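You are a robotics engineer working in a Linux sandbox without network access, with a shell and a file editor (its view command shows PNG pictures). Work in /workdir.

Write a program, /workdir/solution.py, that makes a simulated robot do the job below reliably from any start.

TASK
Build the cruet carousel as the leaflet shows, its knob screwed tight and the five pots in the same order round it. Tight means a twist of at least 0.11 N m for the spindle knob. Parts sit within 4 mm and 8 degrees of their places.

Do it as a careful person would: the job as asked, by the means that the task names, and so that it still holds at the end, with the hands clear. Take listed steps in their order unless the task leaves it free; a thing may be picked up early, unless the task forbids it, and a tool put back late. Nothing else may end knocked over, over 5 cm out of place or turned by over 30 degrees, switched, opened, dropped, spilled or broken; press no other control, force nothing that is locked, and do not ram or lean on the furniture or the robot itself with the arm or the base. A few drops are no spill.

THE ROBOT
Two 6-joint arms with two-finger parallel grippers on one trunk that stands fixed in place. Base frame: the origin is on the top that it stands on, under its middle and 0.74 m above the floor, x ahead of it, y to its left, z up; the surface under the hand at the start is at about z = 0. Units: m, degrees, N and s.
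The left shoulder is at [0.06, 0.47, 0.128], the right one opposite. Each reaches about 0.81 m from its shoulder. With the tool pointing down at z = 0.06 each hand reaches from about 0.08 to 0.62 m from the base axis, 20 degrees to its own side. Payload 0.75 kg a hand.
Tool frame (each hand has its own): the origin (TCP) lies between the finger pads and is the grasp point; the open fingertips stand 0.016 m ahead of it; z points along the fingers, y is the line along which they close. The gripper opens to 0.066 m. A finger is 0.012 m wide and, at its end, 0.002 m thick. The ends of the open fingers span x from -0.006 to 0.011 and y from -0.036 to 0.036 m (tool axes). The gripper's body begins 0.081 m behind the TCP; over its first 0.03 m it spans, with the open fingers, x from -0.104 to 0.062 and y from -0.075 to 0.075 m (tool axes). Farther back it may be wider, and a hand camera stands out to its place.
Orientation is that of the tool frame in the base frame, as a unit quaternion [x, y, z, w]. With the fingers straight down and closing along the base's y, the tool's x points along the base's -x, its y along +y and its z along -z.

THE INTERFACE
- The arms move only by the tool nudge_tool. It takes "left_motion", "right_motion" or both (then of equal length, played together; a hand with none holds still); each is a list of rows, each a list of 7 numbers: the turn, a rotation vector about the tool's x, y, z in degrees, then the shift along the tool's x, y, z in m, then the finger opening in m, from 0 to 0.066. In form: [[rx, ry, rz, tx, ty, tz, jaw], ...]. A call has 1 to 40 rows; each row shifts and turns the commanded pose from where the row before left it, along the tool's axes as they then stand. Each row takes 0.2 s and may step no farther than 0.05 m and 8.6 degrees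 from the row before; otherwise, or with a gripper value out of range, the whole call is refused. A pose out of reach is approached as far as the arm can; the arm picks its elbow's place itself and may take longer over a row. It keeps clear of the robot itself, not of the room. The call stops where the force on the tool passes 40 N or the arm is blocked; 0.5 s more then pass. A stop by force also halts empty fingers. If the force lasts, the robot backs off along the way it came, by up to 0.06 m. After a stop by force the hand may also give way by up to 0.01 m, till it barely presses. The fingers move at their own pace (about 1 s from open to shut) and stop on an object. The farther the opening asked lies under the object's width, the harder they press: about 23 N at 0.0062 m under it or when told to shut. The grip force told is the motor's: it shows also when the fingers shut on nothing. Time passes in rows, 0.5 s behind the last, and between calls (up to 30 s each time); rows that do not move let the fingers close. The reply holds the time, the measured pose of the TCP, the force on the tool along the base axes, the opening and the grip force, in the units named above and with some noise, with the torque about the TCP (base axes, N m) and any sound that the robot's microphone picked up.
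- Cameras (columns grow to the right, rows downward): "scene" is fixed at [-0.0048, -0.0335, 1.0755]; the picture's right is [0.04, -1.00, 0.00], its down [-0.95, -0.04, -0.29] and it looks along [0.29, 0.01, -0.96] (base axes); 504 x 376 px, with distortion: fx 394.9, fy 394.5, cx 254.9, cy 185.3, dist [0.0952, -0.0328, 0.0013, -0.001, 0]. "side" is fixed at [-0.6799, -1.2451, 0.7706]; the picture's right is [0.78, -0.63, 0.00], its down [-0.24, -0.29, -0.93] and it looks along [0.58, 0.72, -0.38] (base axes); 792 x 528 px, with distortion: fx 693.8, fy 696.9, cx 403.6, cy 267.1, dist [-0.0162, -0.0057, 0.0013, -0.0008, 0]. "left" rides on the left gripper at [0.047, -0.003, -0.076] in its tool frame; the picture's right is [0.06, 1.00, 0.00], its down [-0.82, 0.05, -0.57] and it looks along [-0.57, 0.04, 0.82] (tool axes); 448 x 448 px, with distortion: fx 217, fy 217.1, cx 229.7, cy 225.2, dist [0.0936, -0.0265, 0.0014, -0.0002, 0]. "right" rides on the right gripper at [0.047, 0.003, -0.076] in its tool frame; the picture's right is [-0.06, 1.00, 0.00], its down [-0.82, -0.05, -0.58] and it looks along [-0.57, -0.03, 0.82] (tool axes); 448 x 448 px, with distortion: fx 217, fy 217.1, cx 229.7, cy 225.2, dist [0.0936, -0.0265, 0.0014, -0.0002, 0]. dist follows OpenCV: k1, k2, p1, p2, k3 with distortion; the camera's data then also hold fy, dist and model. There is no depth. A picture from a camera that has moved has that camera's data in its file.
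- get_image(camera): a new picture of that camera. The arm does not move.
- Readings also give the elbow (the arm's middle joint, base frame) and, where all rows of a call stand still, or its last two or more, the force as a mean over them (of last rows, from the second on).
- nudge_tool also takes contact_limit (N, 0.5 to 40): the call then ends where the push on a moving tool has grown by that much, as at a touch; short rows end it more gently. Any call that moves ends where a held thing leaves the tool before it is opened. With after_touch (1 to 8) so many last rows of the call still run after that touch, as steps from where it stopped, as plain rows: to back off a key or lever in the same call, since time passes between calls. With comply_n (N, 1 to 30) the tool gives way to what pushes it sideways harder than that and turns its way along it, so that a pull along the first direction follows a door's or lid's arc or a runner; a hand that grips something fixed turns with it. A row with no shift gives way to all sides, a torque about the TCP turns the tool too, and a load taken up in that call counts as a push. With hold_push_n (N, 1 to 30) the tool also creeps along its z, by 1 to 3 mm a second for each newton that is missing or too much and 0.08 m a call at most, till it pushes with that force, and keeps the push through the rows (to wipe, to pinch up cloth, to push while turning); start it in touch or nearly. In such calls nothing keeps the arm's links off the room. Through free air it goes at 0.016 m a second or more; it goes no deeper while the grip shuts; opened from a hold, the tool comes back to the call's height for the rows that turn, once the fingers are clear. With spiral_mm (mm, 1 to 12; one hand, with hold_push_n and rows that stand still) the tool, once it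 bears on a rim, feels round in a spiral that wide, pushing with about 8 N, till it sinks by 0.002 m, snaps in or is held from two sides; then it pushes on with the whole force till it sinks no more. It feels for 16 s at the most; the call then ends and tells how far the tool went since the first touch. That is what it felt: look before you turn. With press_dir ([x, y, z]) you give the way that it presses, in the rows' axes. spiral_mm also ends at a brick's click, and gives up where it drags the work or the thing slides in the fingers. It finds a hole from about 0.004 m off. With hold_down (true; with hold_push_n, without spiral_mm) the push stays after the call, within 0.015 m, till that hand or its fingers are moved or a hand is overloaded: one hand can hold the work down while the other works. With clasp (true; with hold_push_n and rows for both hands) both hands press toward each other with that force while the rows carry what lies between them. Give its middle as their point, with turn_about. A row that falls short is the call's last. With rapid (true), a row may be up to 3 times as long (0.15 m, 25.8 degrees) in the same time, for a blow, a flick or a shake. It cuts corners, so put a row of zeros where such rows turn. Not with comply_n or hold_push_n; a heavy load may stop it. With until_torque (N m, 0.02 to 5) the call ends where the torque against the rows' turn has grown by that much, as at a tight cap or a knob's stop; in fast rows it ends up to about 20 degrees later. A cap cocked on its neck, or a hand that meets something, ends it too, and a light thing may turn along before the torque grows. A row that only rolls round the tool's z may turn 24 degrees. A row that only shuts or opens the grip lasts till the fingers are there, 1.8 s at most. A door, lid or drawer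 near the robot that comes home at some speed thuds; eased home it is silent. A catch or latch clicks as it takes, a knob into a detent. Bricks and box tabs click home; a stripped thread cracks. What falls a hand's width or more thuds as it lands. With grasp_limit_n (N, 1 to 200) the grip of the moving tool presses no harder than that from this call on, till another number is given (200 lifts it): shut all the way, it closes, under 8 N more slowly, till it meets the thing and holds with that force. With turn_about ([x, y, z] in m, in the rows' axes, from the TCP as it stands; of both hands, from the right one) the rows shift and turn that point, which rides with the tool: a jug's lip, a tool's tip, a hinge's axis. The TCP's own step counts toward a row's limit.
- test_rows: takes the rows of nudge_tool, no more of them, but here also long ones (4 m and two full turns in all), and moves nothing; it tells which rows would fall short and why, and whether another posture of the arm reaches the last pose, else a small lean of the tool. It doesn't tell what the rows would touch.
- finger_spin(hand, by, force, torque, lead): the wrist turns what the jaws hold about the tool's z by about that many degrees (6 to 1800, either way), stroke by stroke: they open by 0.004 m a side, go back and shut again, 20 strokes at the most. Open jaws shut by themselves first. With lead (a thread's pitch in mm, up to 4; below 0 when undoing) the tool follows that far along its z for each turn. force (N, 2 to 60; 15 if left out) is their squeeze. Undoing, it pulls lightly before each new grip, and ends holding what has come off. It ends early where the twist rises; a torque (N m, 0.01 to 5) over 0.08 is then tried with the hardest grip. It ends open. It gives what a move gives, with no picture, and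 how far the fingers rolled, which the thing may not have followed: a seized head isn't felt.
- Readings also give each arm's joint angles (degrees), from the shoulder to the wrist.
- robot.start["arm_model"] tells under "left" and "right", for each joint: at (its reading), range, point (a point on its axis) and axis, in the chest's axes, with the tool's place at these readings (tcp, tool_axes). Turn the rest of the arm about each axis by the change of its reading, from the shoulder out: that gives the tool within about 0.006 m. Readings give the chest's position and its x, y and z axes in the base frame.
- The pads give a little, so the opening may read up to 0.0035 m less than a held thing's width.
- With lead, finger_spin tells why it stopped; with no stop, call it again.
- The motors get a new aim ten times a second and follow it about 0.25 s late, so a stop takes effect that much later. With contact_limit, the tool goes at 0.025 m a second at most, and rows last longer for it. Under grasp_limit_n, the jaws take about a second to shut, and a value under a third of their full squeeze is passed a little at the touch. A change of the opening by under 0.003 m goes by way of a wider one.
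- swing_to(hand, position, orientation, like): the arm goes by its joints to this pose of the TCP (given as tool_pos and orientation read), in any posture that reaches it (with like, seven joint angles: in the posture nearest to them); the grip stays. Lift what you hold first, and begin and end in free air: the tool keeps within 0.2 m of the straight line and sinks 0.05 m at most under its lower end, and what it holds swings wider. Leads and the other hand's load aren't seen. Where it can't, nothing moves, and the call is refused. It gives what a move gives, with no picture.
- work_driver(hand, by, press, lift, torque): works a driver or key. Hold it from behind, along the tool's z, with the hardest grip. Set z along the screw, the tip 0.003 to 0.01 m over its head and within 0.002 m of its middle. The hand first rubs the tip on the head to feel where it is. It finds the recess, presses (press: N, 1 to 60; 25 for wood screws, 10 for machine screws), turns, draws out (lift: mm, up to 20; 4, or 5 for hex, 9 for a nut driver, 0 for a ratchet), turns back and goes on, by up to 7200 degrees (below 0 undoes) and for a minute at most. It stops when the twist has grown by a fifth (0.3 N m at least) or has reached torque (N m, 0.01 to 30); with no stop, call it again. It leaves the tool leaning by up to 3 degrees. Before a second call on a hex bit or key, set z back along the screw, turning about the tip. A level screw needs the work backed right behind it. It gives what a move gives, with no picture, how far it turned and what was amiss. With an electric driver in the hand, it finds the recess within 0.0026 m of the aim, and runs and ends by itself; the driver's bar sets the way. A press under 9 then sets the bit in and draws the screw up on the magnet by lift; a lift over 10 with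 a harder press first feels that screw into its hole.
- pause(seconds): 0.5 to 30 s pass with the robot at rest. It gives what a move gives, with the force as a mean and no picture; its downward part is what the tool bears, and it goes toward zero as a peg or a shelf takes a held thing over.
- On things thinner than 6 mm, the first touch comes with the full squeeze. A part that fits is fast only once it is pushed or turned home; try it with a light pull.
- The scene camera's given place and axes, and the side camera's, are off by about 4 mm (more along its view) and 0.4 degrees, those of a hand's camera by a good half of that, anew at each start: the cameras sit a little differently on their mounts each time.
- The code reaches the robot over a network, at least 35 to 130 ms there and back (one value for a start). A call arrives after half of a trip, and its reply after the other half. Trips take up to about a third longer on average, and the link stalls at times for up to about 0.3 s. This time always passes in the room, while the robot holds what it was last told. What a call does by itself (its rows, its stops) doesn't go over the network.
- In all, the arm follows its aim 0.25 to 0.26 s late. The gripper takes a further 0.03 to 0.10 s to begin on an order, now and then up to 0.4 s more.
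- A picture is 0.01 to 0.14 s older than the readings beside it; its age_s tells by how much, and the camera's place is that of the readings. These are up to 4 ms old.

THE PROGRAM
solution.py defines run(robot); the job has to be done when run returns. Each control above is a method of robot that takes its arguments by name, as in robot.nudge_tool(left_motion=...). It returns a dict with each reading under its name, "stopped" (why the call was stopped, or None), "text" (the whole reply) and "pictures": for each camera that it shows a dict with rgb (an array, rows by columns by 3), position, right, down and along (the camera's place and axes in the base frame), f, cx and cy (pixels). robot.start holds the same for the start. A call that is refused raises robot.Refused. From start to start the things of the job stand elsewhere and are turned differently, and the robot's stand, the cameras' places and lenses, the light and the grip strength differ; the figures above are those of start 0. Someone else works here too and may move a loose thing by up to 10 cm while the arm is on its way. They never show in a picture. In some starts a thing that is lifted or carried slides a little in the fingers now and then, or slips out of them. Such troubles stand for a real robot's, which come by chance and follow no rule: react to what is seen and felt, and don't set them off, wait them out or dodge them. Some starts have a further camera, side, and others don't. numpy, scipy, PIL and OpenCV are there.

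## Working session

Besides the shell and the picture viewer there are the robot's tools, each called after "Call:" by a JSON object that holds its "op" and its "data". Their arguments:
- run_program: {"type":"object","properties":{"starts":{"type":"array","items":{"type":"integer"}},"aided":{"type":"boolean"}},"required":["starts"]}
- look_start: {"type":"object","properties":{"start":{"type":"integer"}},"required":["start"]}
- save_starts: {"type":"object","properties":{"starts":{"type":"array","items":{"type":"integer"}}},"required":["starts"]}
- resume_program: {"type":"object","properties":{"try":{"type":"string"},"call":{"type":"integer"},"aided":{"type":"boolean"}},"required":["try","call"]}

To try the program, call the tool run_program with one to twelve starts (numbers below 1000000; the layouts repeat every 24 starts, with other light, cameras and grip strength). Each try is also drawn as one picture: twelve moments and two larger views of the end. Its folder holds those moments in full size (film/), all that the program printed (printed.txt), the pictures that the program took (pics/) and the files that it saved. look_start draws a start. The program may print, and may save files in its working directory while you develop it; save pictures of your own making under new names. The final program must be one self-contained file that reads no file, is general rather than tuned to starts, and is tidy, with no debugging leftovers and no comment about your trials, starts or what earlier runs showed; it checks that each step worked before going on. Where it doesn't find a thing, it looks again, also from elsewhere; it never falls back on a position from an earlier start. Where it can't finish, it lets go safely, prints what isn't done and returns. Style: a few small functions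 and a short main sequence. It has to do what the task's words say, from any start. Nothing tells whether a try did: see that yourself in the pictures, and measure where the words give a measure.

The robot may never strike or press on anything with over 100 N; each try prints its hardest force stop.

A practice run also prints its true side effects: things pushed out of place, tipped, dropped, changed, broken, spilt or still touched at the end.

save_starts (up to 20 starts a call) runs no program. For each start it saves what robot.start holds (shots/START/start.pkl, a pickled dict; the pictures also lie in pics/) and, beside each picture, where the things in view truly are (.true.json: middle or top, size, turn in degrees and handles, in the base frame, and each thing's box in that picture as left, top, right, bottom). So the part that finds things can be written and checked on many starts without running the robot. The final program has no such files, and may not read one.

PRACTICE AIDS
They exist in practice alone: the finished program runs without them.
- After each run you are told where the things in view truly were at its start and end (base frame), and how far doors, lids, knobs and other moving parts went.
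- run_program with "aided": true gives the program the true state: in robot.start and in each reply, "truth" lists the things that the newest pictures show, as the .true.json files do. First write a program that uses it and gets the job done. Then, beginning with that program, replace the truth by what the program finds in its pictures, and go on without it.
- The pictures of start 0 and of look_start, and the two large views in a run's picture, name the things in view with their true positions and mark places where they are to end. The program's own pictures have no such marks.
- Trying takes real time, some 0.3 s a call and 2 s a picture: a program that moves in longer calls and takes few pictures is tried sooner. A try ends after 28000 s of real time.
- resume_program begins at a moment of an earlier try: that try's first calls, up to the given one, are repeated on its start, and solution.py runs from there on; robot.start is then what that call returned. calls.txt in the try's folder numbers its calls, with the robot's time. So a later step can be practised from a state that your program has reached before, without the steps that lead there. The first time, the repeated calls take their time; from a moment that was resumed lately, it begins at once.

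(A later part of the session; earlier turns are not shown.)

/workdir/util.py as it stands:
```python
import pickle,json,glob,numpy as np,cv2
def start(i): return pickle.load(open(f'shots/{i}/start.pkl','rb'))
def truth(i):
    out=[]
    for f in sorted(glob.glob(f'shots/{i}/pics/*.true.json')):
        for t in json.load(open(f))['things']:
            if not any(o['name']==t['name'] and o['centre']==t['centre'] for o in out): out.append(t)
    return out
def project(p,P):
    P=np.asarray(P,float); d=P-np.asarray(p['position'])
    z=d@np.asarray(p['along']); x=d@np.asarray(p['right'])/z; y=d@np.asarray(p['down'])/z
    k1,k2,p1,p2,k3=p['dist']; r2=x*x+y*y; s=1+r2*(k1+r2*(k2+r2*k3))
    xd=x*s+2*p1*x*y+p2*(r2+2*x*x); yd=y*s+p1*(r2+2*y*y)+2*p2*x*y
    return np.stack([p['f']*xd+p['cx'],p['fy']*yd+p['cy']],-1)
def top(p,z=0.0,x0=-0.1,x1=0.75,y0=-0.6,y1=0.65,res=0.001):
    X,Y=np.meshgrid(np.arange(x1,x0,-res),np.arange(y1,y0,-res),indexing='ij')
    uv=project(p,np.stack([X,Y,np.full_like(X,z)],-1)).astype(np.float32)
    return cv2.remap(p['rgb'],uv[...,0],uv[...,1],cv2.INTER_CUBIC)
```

View /workdir/v/a.png

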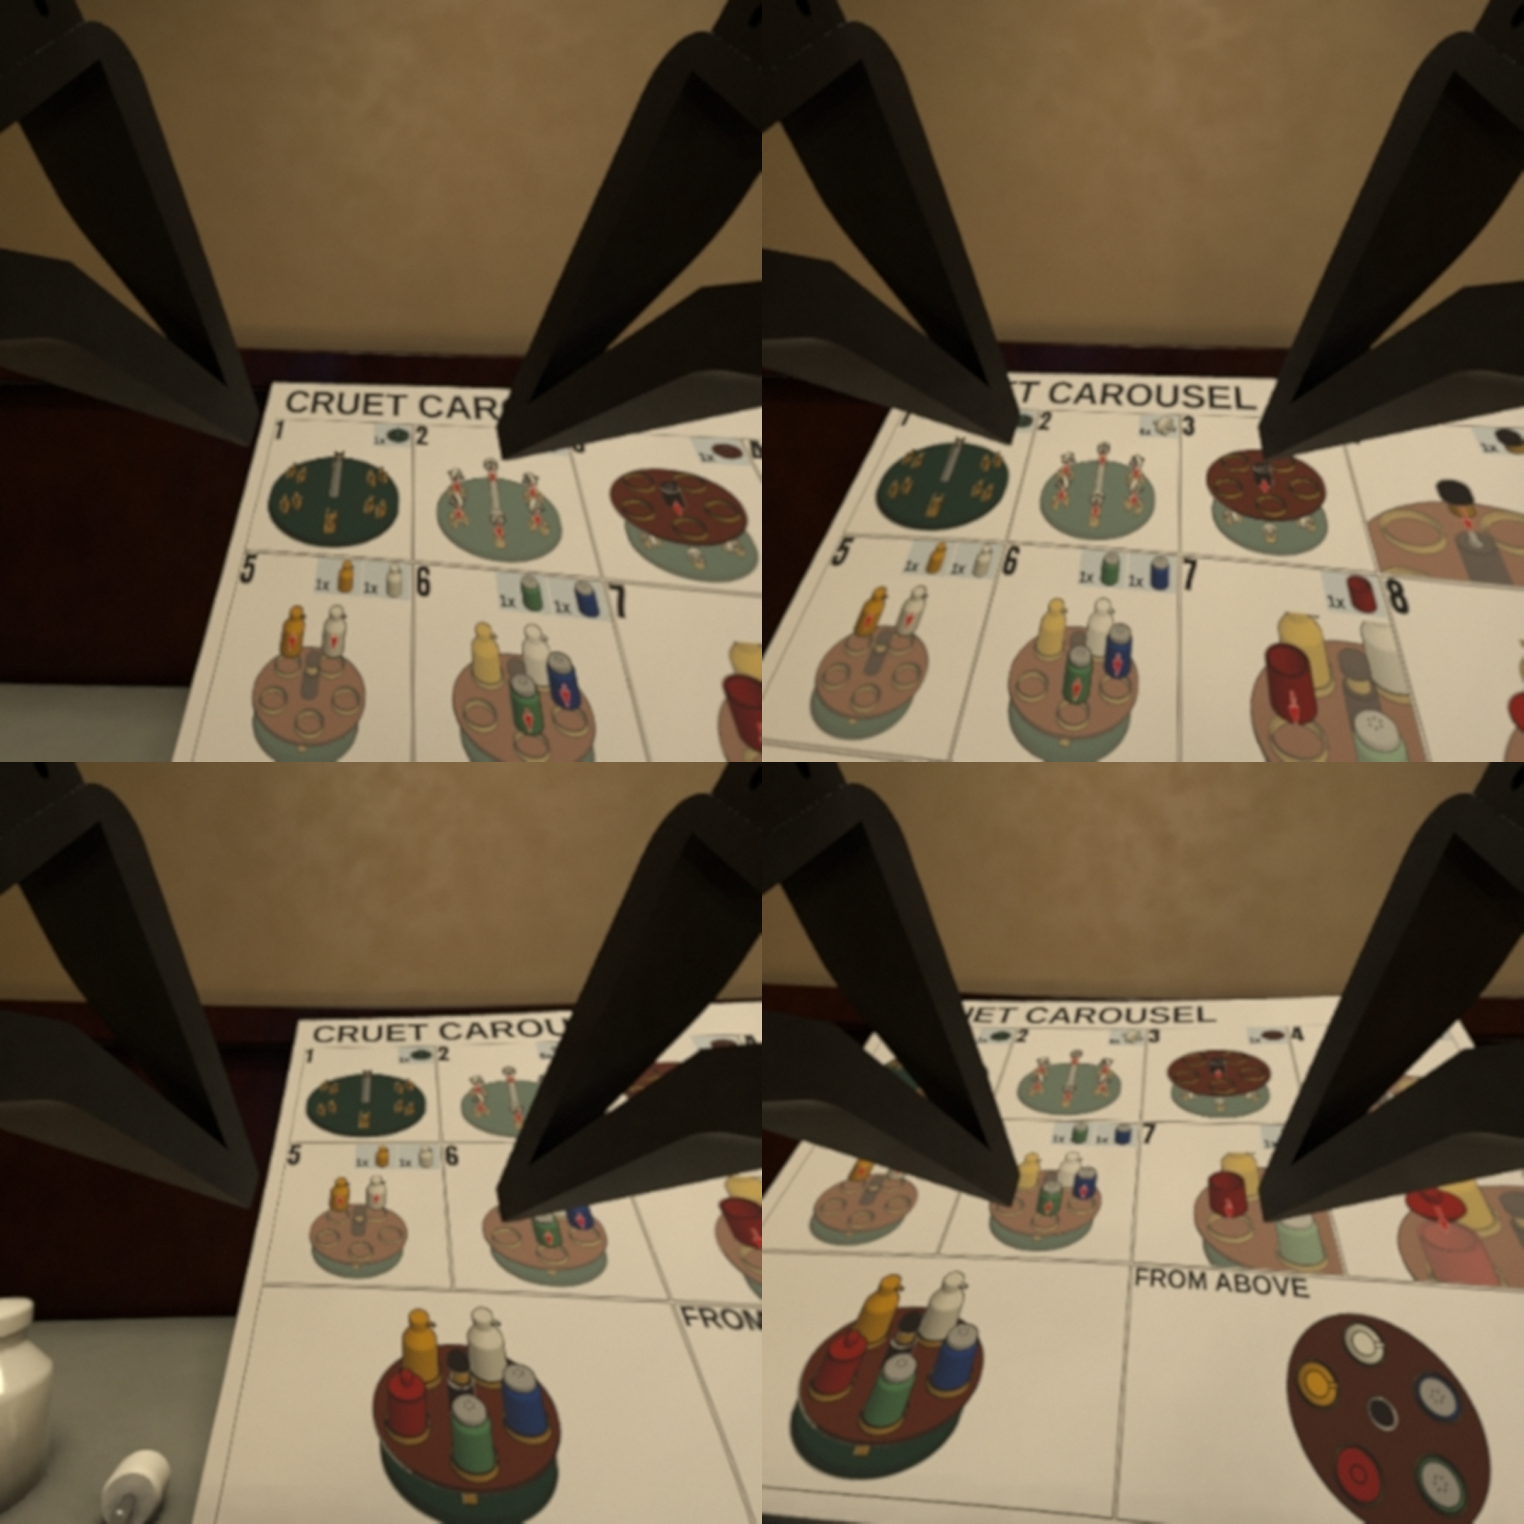

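View /workdir/v/b.png

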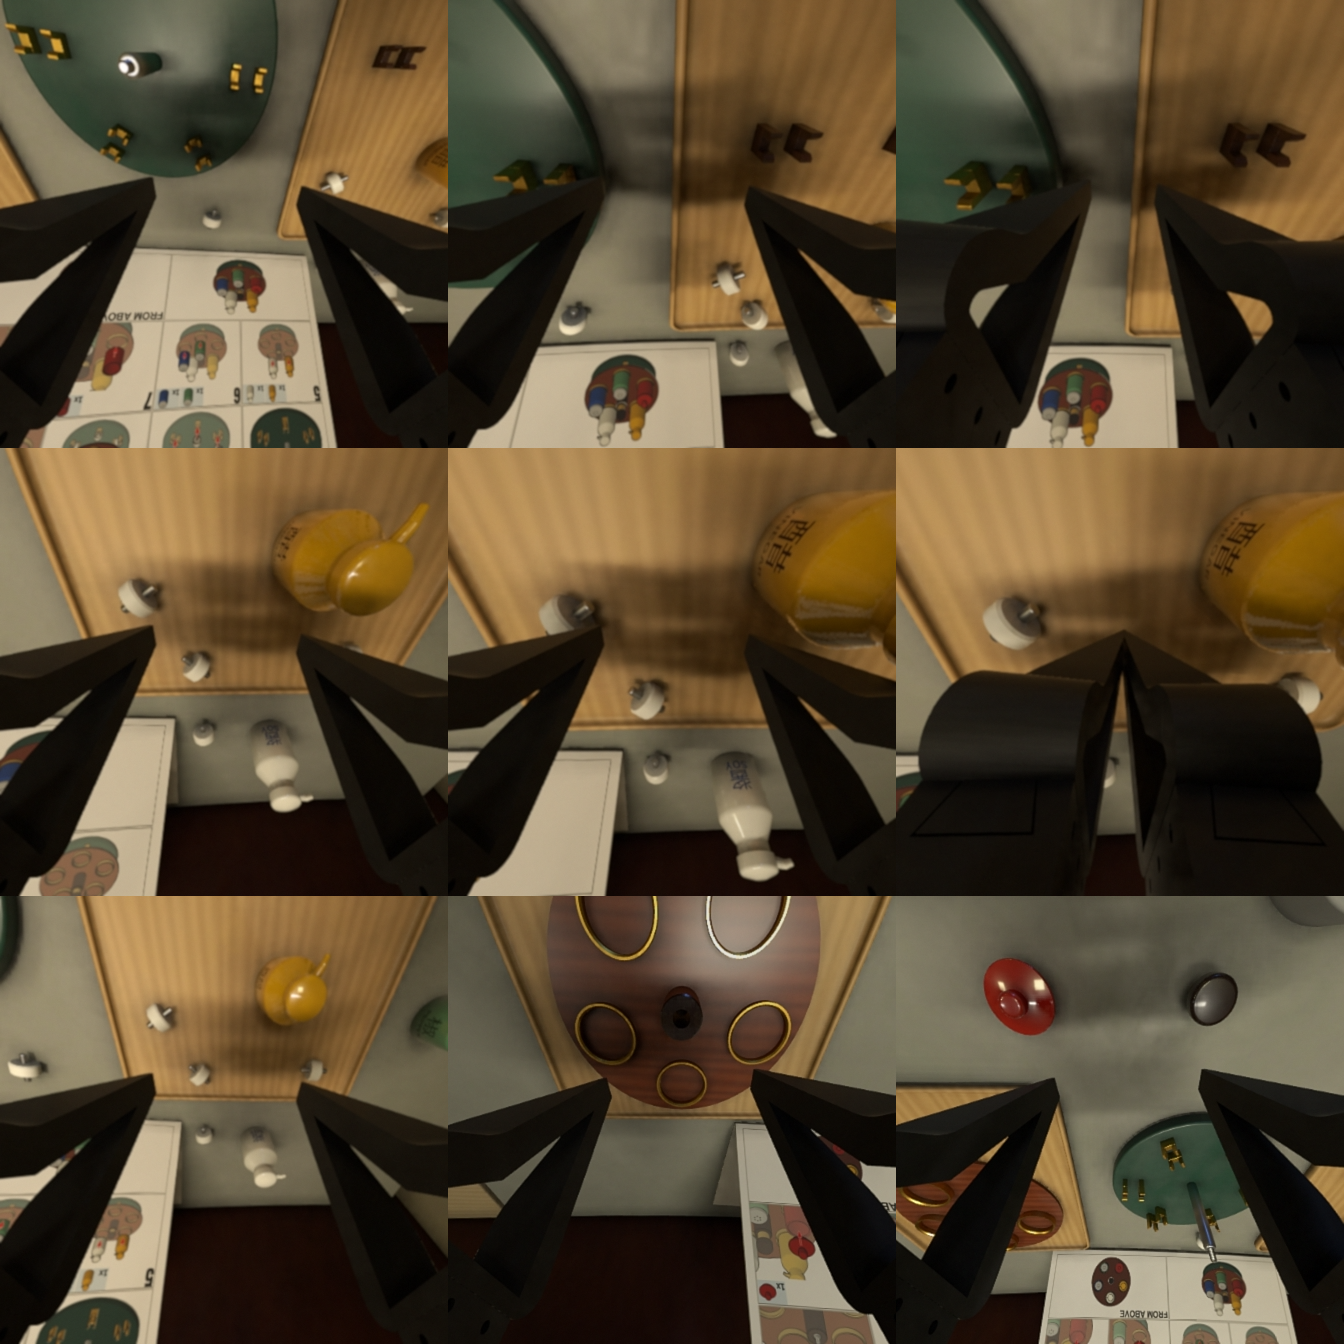

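```bash
cd /workdir; cat > kin.py <<'E'
import numpy as np
from scipy.spatial.transform import Rotation as Rot
SIGN={'left':np.array([-1,1,1,-1,1,-1.]),'right':np.ones(6)}
SH={'left':np.array([0.06,0.47,0.128]),'right':np.array([0.06,-0.47,0.128])}
UP=np.hypot(0.06,0.3); BEND=np.arctan2(0.06,0.3); FORE=0.3; HAND=0.2
def rx(a): c,s=np.cos(a),np.sin(a); return np.array([[1,0,0],[0,c,-s],[0,s,c]])
def ry(a): c,s=np.cos(a),np.sin(a); return np.array([[c,0,s],[0,1,0],[-s,0,c]])
def rz(a): c,s=np.cos(a),np.sin(a); return np.array([[c,-s,0],[s,c,0],[0,0,1]])
def fk(h,q):
    R=rz(q[0])@ry(q[1]); p=SH[h]+R@[0.06,0,0.3]
    R=R@ry(q[2]); p=p+R@[0,0,FORE]
    R=R@rz(q[3])@ry(q[4])@rz(q[5])
    return p+R@[0,0,HAND],R
def ik(h,p,R):
    w=p-R[:,2]*HAND-SH[h]; d=np.linalg.norm(w)
    c=(d*d-UP*UP-FORE*FORE)/(2*UP*FORE)
    if abs(c)>1: return None
    e=np.arccos(c)
    q0=np.arctan2(w[1],w[0]); q1=np.arctan2(np.hypot(w[0],w[1]),w[2])-np.arctan2(FORE*np.sin(e),UP+FORE*np.cos(e))-BEND
    M=(rz(q0)@ry(q1+e+BEND)).T@R
    return np.array([q0,q1,e+BEND,np.arctan2(M[1,2],M[0,2]),np.arccos(M[2,2]),np.arctan2(M[2,1],-M[2,0])])
def readq(r,h): return np.radians(np.array(r[h+'_joint angles'])[[0,1,3,4,5,6]])*SIGN[h]
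E
python3 -c "
from kin import *
import pickle
np.set_printoptions(precision=4,suppress=True,linewidth=200)
L=pickle.load(open('runs/004_start0/log.pkl','rb'))
print(L[1].keys())
for r in L[0:-1:2]:
  for h in ('left',):
    q=readq(r,h); p,R=fk(h,q); Q=Rot.from_quat(r[h+'_orientation']).as_matrix()
    print(p-r[h+'_tool_pos'],Rot.from_matrix(R@Q.T).as_rotvec(degrees=True),np.degrees(ik(h,np.array(r[h+'_tool_pos']),Q)-q).round(2))
for r in L[1:8:2]:
    c=r['pictures']['left'];Q=Rot.from_quat(r['left_orientation']).as_matrix()
    print(Q.T@(c['position']-r['left_tool_pos']),Q.T@c['right'],Q.T@c['along'],c['age_s'])
"
python3 -c "
from util import *
out=[]
for i in range(24):
    p=start(i)['pictures']['scene']
    Y,S=np.meshgrid(np.arange(0.28,-0.26,-0.0015),np.arange(0.2,-0.08,-0.0015))
    uv=project(p,np.stack([0.52+S*0.6,Y,S*0.8],-1)).astype(np.float32)
    out.append(cv2.remap(p['rgb'],uv[...,0],uv[...,1],cv2.INTER_CUBIC)[:,:,::-1])
cv2.imwrite('v/a.png',np.vstack([np.hstack(out[r*4:r*4+4]) for r in range(6)]))
"
```

```text
dict_keys(['stopped', 'text', 'taken', 'truth', 'pictures'])
[ 0.0006 -0.0004  0.0002] [-0.1362 -0.0054 -0.0912] [-0.07 -0.02  0.07  0.07  0.17 -0.07]
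[-0.0001 -0.0005 -0.0002] [-0.0261  0.0481 -0.0698] [ 0.02 -0.05  0.06  0.08  0.03 -0.06]
[ 0.0002 -0.0002 -0.0002] [ 0.0249  0.019  -0.041 ] [-0.01 -0.24  0.44  0.06 -0.12 -0.21]
[ 0.0002 -0.0004 -0.0001] [ 0.0197 -0.0388 -0.076 ] [ 0.   -0.05  0.05 -0.06  0.05 -0.02]
[ 0.0006 -0.0003 -0.0009] [ 0.038   0.0279 -0.0329] [-0.05 -0.2   0.21  0.04  0.03 -0.1 ]
[-0.0003 -0.0003 -0.0005] [-0.0536  0.0125 -0.0017] [ 0.03  0.07 -0.22  0.04  0.19  0.04]
[ 0.0002 -0.0004 -0.0002] [ 0.0264 -0.034   0.0476] [ 0.02 -0.1   0.12 -0.04 -0.02  0.09]
[-0.     -0.0006 -0.0005] [ 0.0124 -0.0203 -0.06  ] [ 0.06 -0.13  0.09 -0.03  0.04  0.01]
[-0.     -0.0004 -0.0009] [ 0.0256  0.1626 -0.137 ] [ 0.01 -0.18  0.09  0.08 -0.05 -0.15]
[ 0.0004 -0.0001 -0.0002] [-0.0172 -0.0156 -0.0033] [-0.02 -0.07  0.05  0.    0.04 -0.03]
[ 0.0001 -0.0005 -0.0003] [-0.1397  0.0044  0.0545] [-0.   -0.04  0.    0.13  0.12 -0.  ]
[ 0.     -0.0001 -0.0003] [-0.0128  0.1213 -0.0176] [-0.03 -0.08  0.05  0.08 -0.06 -0.06]
[ 0.0003 -0.0001 -0.0003] [ 0.0397  0.1574 -0.0166] [-0.05 -0.17  0.18  0.06 -0.16 -0.07]
[ 0.0004 -0.0003 -0.0004] [ 0.0301  0.1152 -0.0165] [-0.03 -0.18  0.18  0.05 -0.1  -0.05]Traceback (most recent call last):
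  File "<string>", line 12, in <module>
    c=r['pictures']['left'];Q=Rot.from_quat(r['left_orientation']).as_matrix()
                                            ~^^^^^^^^^^^^^^^^^^^^
KeyError: 'left_orientation'
```

View /workdir/v/a.png

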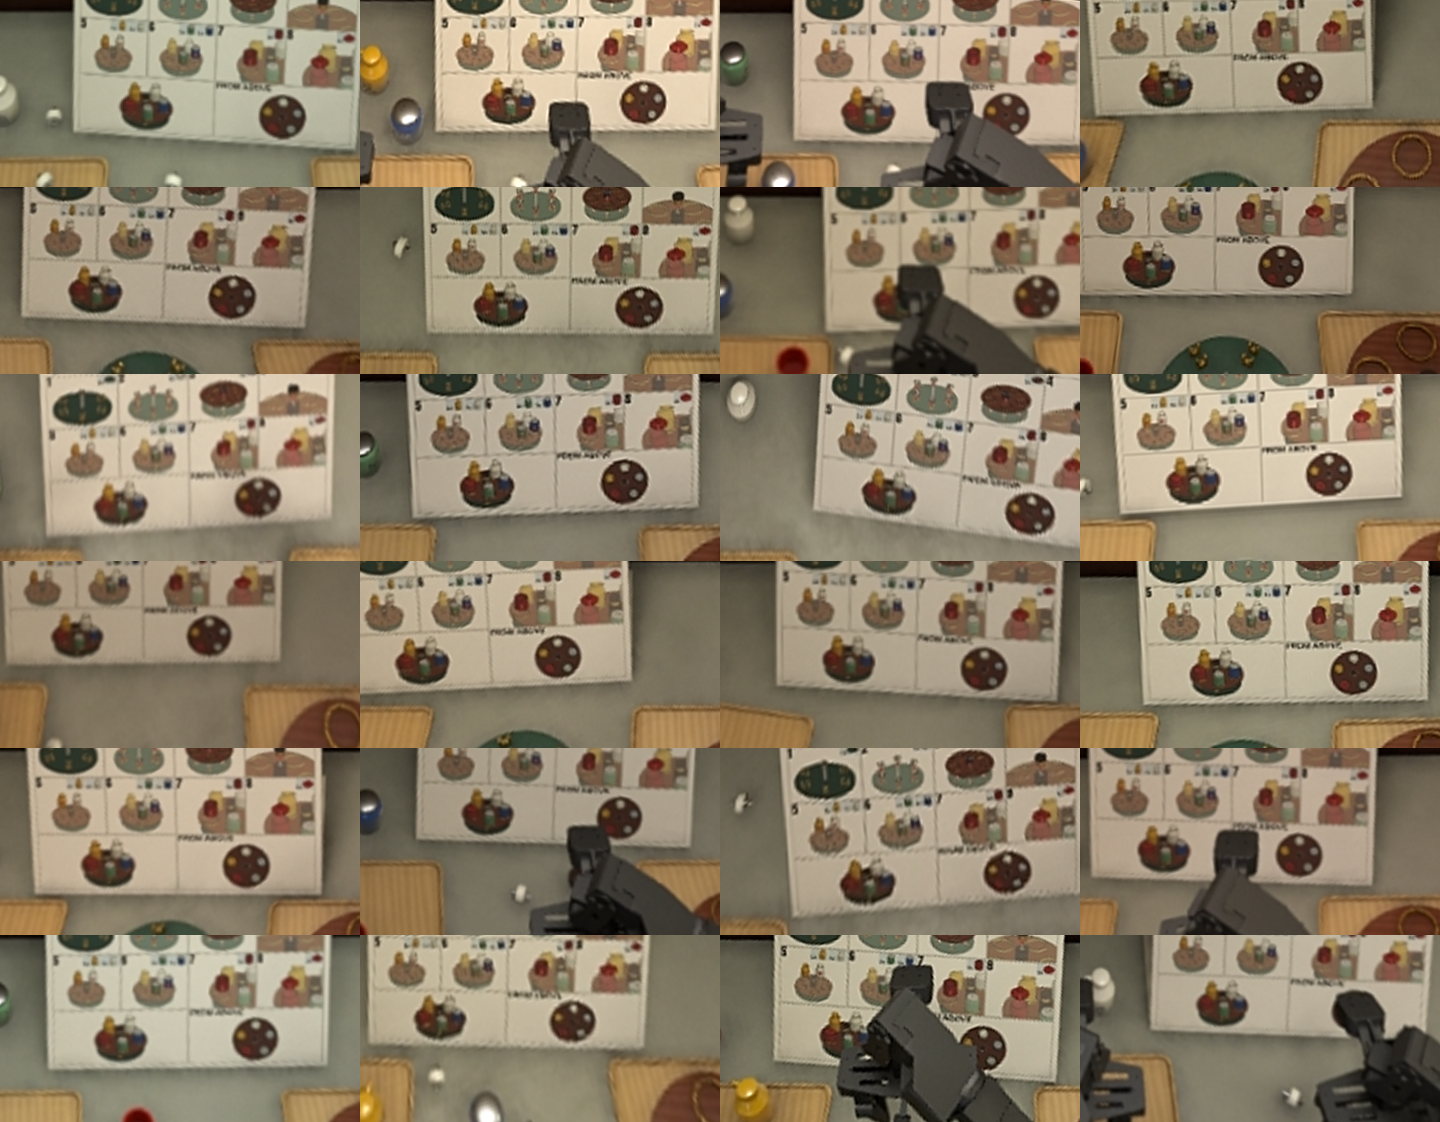

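```bash
cd /workdir; cat > devarm.py <<'E'
import pickle,time
DOWN=np.diag([-1.,1,-1])
def ori(yaw,pitch=0,roll=0): return rz(np.radians(yaw))@ry(-np.radians(pitch))@DOWN@rz(np.radians(roll))
class Dev:
    def __init__(s,robot):
        s.robot=robot; s.log=[]; s.r=robot.start
        s.q={h:ik(h,np.array(s.r[h+'_tool_pos']),Rot.from_quat(s.r[h+'_orientation']).as_matrix()) for h in SH}
    def goq(s,h,q,jaw=0.066,tail=0,**kw):
        q0=s.q[h]; n=1
        while True:
            P=[fk(h,q0+(q-q0)*t) for t in np.linspace(0,1,n+1)]
            rows=[list(Rot.from_matrix(a[1].T@b[1]).as_rotvec(degrees=True))+list(a[1].T@(b[0]-a[0]))+[jaw] for a,b in zip(P,P[1:])]
            A=np.array(rows)
            if np.linalg.norm(A[:,:3],axis=1).max()<8 and np.linalg.norm(A[:,3:6],axis=1).max()<0.04: break
            n+=1
        rows+=[[0]*6+[jaw]]*tail
        t=time.time()
        for i in range(0,len(rows),40): r=s.robot.nudge_tool(**{h+'_motion':rows[i:i+40]},**kw)
        s.q[h]=q; s.r=r
        s.log.append(dict(kind='move',h=h,q=q,q0=q0,r={k:v for k,v in r.items() if k!='truth'},n=len(rows),dt=time.time()-t))
        if r['stopped']: print('STOP',r['stopped'])
        return r
    def go(s,h,p,R,**kw):
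        q=ik(h,np.array(p,float),R)
        if q is None or abs(q[5])>3.0 or q[4]>2.15: print('no ik',h,p,q); return None
        return s.goq(h,q,**kw)
    def pic(s,h,tag=''):
        t=time.time(); r=s.robot.get_image(camera=h)
        s.log.append(dict(kind='pic',h=h,tag=tag,pic=r['pictures'][h],r={k:v for k,v in s.r.items() if k not in('truth','pictures')},dt=time.time()-t,truth=r.get('truth')))
        return r['pictures'][h]
    def save(s): pickle.dump(s.log,open('log.pkl','wb'))
E
cat > t1.py <<'E'
def run(robot):
    d=Dev(robot); rng=np.random.default_rng(0)
    def view(h,p,R,tag,via=None):
        if via is not None: d.go(h,[p[0],p[1],via],R)
        if d.go(h,p,R,tail=1): d.pic(h,tag)
        if via is not None: d.go(h,[p[0],p[1],via],R)
    d.pic('scene')
    L='left'
    d.go(L,[0.3,0.2,0.25],ori(0))
    for p,y,t in [([0.3,0.0,0.2],0,0),([0.3,0.0,0.17],-60,0),([0.3,0.0,0.17],-120,0),([0.27,-0.02,0.15],-170,0),([0.27,0.03,0.15],60,0),([0.26,0.02,0.14],-60,25),([0.26,0.05,0.16],-60,45),([0.3,0.0,0.14],-90,10)]:
        view(L,p,ori(y,t),'base')
    view(L,[0.29,0.045,0.07],ori(-93,0),'fork',0.16)
    view(L,[0.29,0.045,0.07],ori(87,0),'fork',0.16)
    view(L,[0.29,0.075,0.09],ori(-93,45),'forkside',0.18)
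    view(L,[0.24,0.05,0.08],ori(-20,45),'forkside',0.18)
    view(L,[0.09,0.25,0.06],ori(-102,0),'roller',0.16)
    view(L,[0.08,0.22,0.09],ori(-100,35),'salt',0.18)
    view(L,[0.30,0.27,0.11],ori(0,55),'vin',0.2)
    view(L,[0.33,0.45,0.10],ori(0,55),'pepper',0.2)
    d.go(L,[0.3,0.45,0.25],ori(0))
    Rr='right'
    for p,y,t in [([0.38,-0.325,0.2],0,0),([0.36,-0.3,0.15],60,0),([0.36,-0.3,0.15],140,0),([0.33,-0.325,0.15],0,35),([0.31,-0.325,0.1],0,60),([0.36,-0.325,0.09],0,0),([0.3,-0.07,0.2],60,0),([0.3,-0.07,0.17],140,0),([0.3,-0.07,0.17],-20,0),([0.28,-0.11,0.17],60,40)]:
        view(Rr,p,ori(y,t),'right')
    view(Rr,[0.085,-0.11,0.08],ori(90,60),'knob',0.16)
    view(Rr,[0.086,-0.22,0.07],ori(90,35),'lid',0.16)
    d.go(Rr,[0.3,-0.45,0.25],ori(0))
    for h,sg in (('left',1),('right',-1)):
      for p in ([0.3,0.45,0.2],[0.42,0.3,0.2],[0.25,0.0,0.2]):
        q=ik(h,np.array(p)*[1,sg,1],ori(-30*sg))
        d.goq(h,q)
        for i in range(7 if sg>0 else 3):
            d.goq(h,q+np.radians(rng.uniform(-3,3,6)),tail=i%2*3)
      d.go(h,[0.3,0.45*sg,0.25],ori(0))
    d.save()
E
cat kin.py devarm.py t1.py > solution.py
```

```text
(no output)
```

Call:
{"op": "run_program", "data": {"starts": [0]}}

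```text
start 0: the program ran to its end; ended at 168 s after 118 calls; force stops 0; side effects: none; picture: runs/005_start0/film.png
truly, at the start (base frame, m): cruet stand base middle [0.29, -0.037, 0.051], turned -93.0 degrees; roller middle [0.093, 0.25, 0.012], turned -102.0 degrees; roller middle [0.448, 0.191, 0.017], turned 45.0 degrees; roller middle [0.44, 0.326, 0.017], turned -90.0 degrees; roller middle [0.391, 0.155, 0.017], turned -55.0 degrees; roller middle [0.544, 0.195, 0.012], turned 6.0 degrees; roller middle [0.45, 0.011, 0.012], turned 167.0 degrees; cruet platter middle [0.361, -0.325, 0.028], turned -90.0 degrees; soy cruet middle [0.556, 0.274, 0.043], turned 97.0 degrees; vinegar cruet middle [0.36, 0.269, 0.048], turned 161.0 degrees; salt shaker middle [0.06, 0.155, 0.032], turned -53.0 degrees; pepper shaker middle [0.386, 0.448, 0.032], turned -172.0 degrees; chilli pot middle [0.062, 0.33, 0.023], turned -141.0 degrees; chilli pot lid middle [0.086, -0.194, 0.014], turned 171.0 degrees; spindle knob middle [0.084, -0.061, 0.014], turned -60.0 degrees; platter tray middle [0.321, -0.325, 0.006], turned -90.0 degrees
truly, at the end (base frame, m): cruet stand base middle [0.29, -0.037, 0.051], turned -93.0 degrees; roller middle [0.093, 0.25, 0.012], turned -102.0 degrees; roller middle [0.448, 0.191, 0.017], turned 45.0 degrees; roller middle [0.44, 0.326, 0.017], turned -90.0 degrees; roller middle [0.391, 0.155, 0.017], turned -55.0 degrees; roller middle [0.544, 0.195, 0.012], turned 6.0 degrees; roller middle [0.45, 0.011, 0.012], turned 167.0 degrees; cruet platter middle [0.361, -0.325, 0.028], turned -90.0 degrees; soy cruet middle [0.556, 0.274, 0.043], turned 97.0 degrees; vinegar cruet middle [0.36, 0.269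, 0.048], turned 161.0 degrees; salt shaker middle [0.06, 0.155, 0.032], turned -53.0 degrees; pepper shaker middle [0.386, 0.448, 0.032], turned -172.0 degrees; chilli pot middle [0.062, 0.33, 0.023], turned -141.0 degrees; chilli pot lid middle [0.086, -0.194, 0.014], turned 171.0 degrees; spindle knob middle [0.084, -0.061, 0.014], turned -60.0 degrees; roller tray middle [0.321, 0.245, 0.013], turned -90.0 degrees
STOP stopped in row 3 (left hand): the arm was blocked (upper arm on something outside); the commanded pose is now the measured one
STOP stopped in row 4 (left hand): the arm was blocked (upper arm on something outside); the commanded pose is now the measured one
STOP stopped in row 6 (left hand): the arm was blocked (upper arm on something outside); the commanded pose is now the measured one
STOP stopped in row 6 (left hand): the arm was blocked (upper arm on something outside); the commanded pose is now the measured one
```

```bash
cd /workdir; python3 -c "
import pickle,cv2,numpy as np
from kin import *
np.set_printoptions(precision=2,suppress=True,linewidth=200)
L=pickle.load(open('runs/005_start0/log.pkl','rb'))
P=[l for l in L if l['kind']=='pic' and l['h']!='scene']
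print(len(P),sum(l['dt'] for l in P),sum(l['dt'] for l in L if l['kind']=='move'))
for i,l in enumerate(L):
    if l['kind']=='move' and l['r']['stopped']: print(i,l['h'],np.degrees(l['q0']),np.degrees(l['q']),np.degrees(readq(l['r'],l['h'])),l['r']['left_elbow'],l['r']['left_tool_pos'],l['r']['left_ft_force'])
ims=[cv2.putText(l['pic']['rgb'][:300,:,::-1].copy(),str(i),(5,20),0,0.7,(255,255,255),2) for i,l in enumerate(P)]
while len(ims)%4: ims.append(ims[0]*0)
cv2.imwrite('v/a.png',np.vstack([np.hstack(ims[r*4:r*4+4]) for r in range(4)]))
cv2.imwrite('v/b.png',np.vstack([np.hstack(ims[r*4:r*4+4]) for r in range(4,len(ims)//4)]))
"
```

```text
28 44.700512647628784 179.81759691238403
38 left [-82.23 -24.67 127.31   0.    77.36  19.77] [-73.76 -41.37 140.76 -19.3   50.12  34.65] [-82.2 -24.8 128.9  -1.1  74.4  20.7] [0.0477, 0.5402, 0.4241] [0.0869, 0.2471, 0.1527] [-1.9, 3.6, -2.5]
39 left [-73.76 -41.37 140.76 -19.3   50.12  34.65] [-73.76 -32.72 154.72 -31.01  29.49  49.61] [-81.  -24.8 139.   -1.7  66.   24. ] [0.0485, 0.5407, 0.4238] [0.0862, 0.2704, 0.1023] [-0.5, 4.7, -4.6]
46 left [-69.15 -23.41 135.42  61.1   60.97 -97.74] [-10.67 -48.93 149.61  20.1   26.19 -24.34] [-61.5 -24.6 120.   57.8  80.3 -47.3] [0.0269, 0.5299, 0.4286] [0.3265, 0.3284, 0.2894] [1.3, 0.8, -2.4]
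47 left [-10.67 -48.93 149.61  20.1   26.19 -24.34] [ -10.67  -34.46  164.9   119.43   10.03 -125.98] [-55.9 -25.1 137.8  66.4  69.3 -57.3] [0.0171, 0.5308, 0.4227] [0.336, 0.3673, 0.2132] [8.2, -7.8, -1.1]
```

View /workdir/v/a.png

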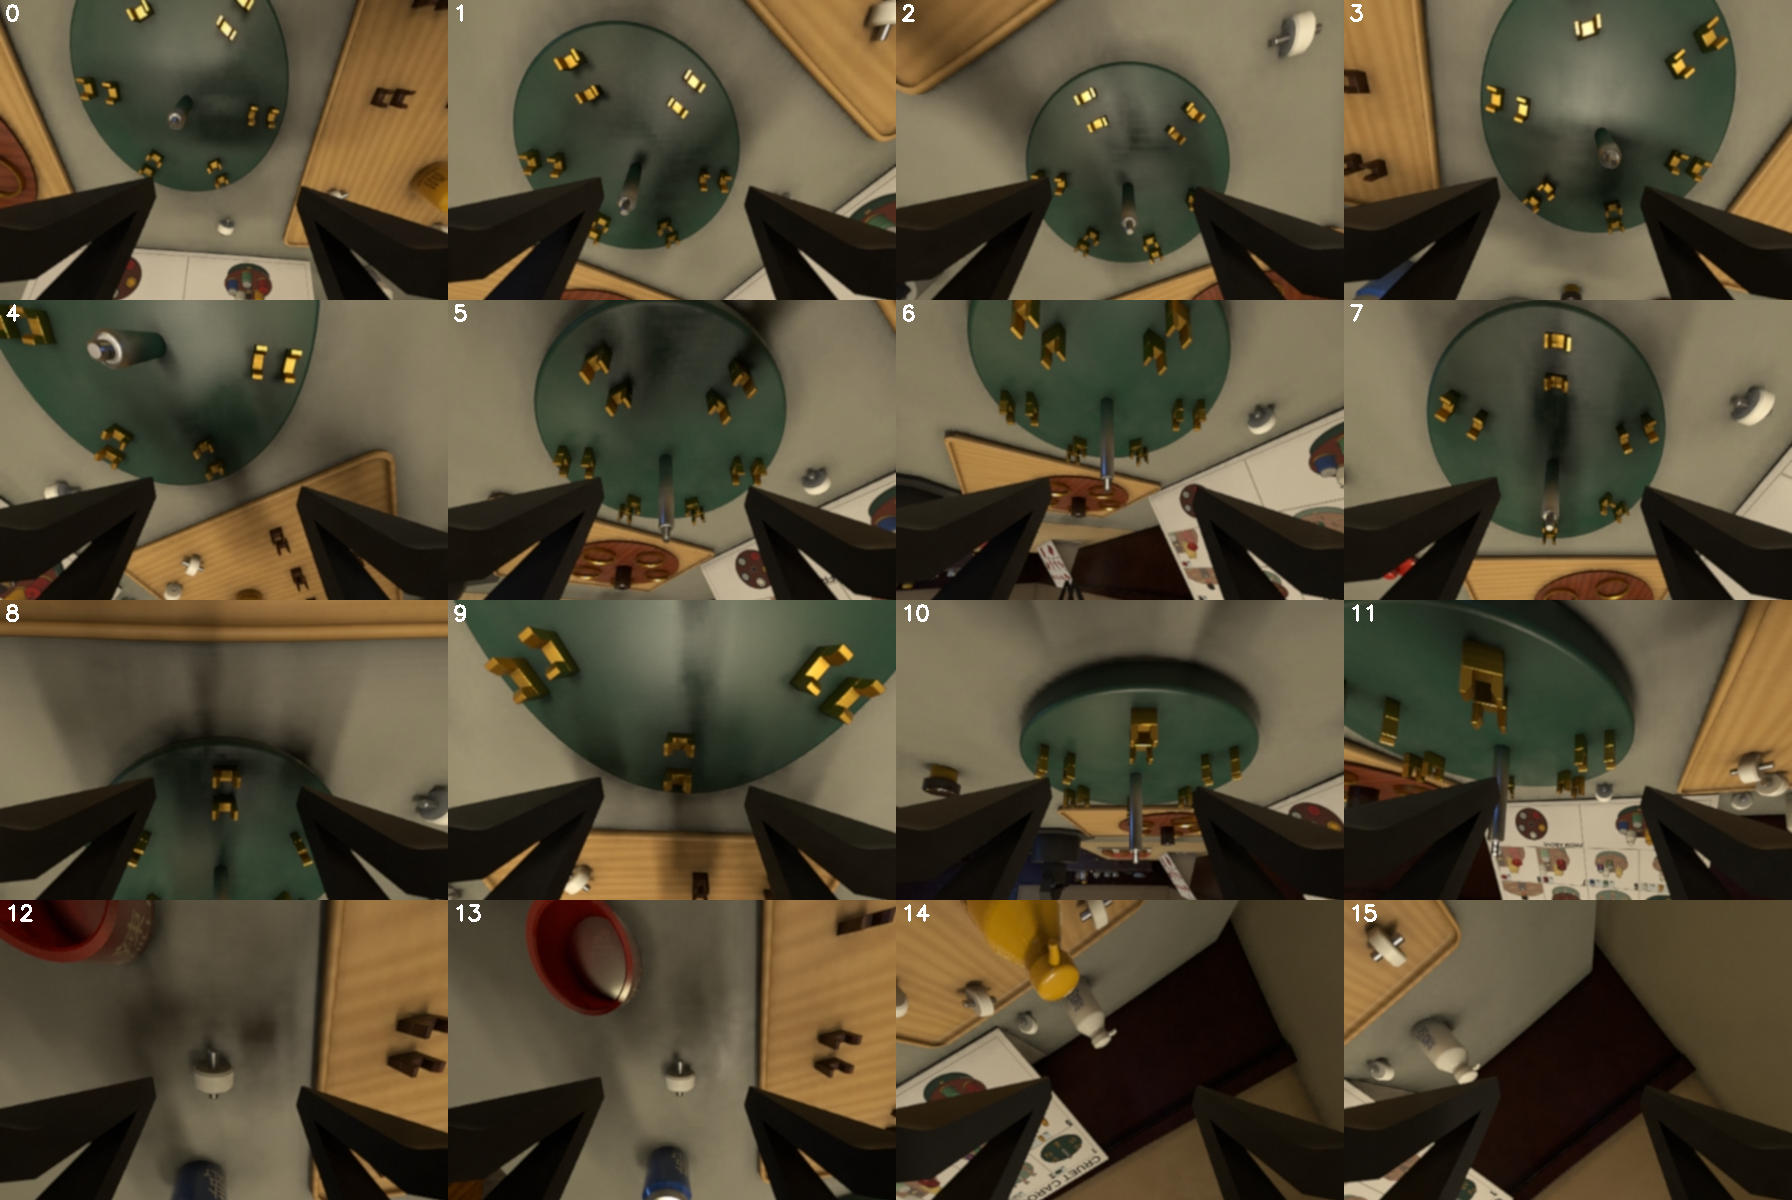

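View /workdir/v/b.png

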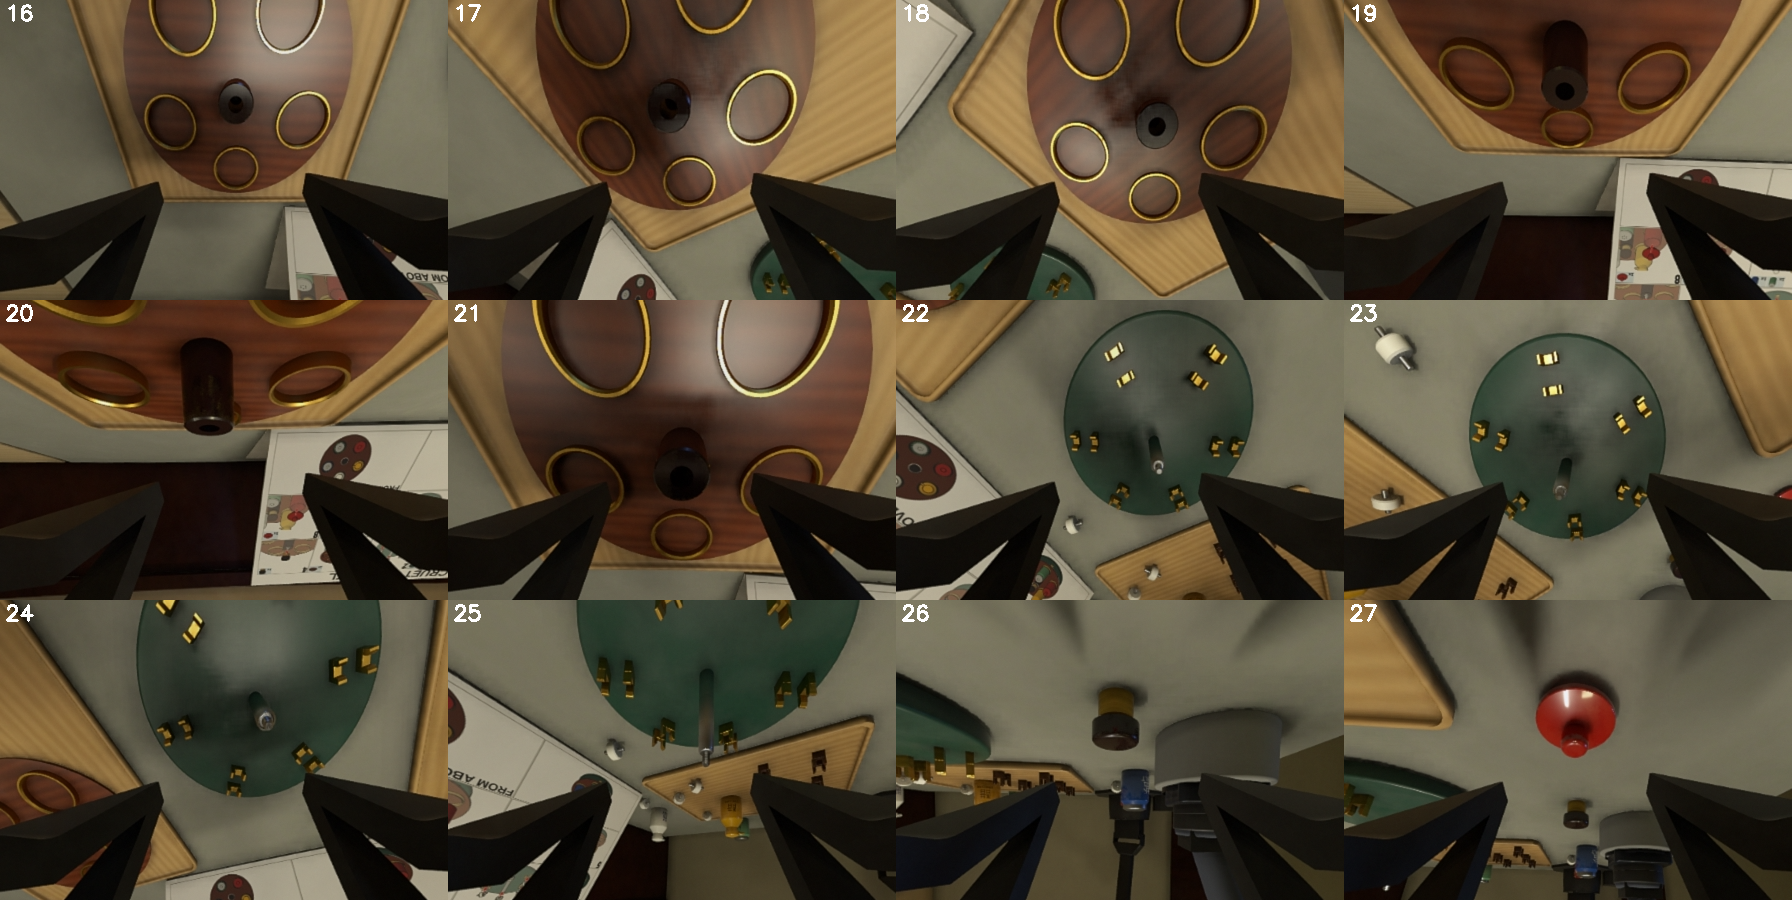

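```bash
cd /workdir; cat > zoom.py <<'E'
import cv2,numpy as np
def zoom(rgb,cx,cy,half,size=500,gamma=0.8):
    s=size/(2*half)
    M=np.array([[s,0,size/2-s*cx],[0,s,size/2-s*cy]])
    im=cv2.warpAffine(rgb,M,(size,size),flags=cv2.INTER_CUBIC)
    im=(255*(im/255.)**gamma).astype(np.uint8)
    return np.ascontiguousarray(im[:,:,::-1]),M
def grid(ims,n):
    ims=list(ims)
    while len(ims)%n: ims.append(ims[0]*0)
    return np.vstack([np.hstack(ims[i:i+n]) for i in range(0,len(ims),n)])
E
python3 -c "
import pickle
from zoom import *
L=pickle.load(open('runs/005_start0/log.pkl','rb'))
P=[l['pic']['rgb'] for l in L if l['kind']=='pic' and l['h']!='scene']
cv2.imwrite('v/a.png',grid([zoom(P[i],x,y,h,400)[0] for i,x,y,h in [(9,390,80,50),(9,85,70,55),(10,247,135,35),(11,140,85,55),(4,125,48,45),(25,258,125,55),(23,52,50,30),(12,213,170,35),(26,220,118,40),(27,232,118,50),(20,207,88,60),(2,400,35,35)]],4))
"
```

```text
(no output)
```

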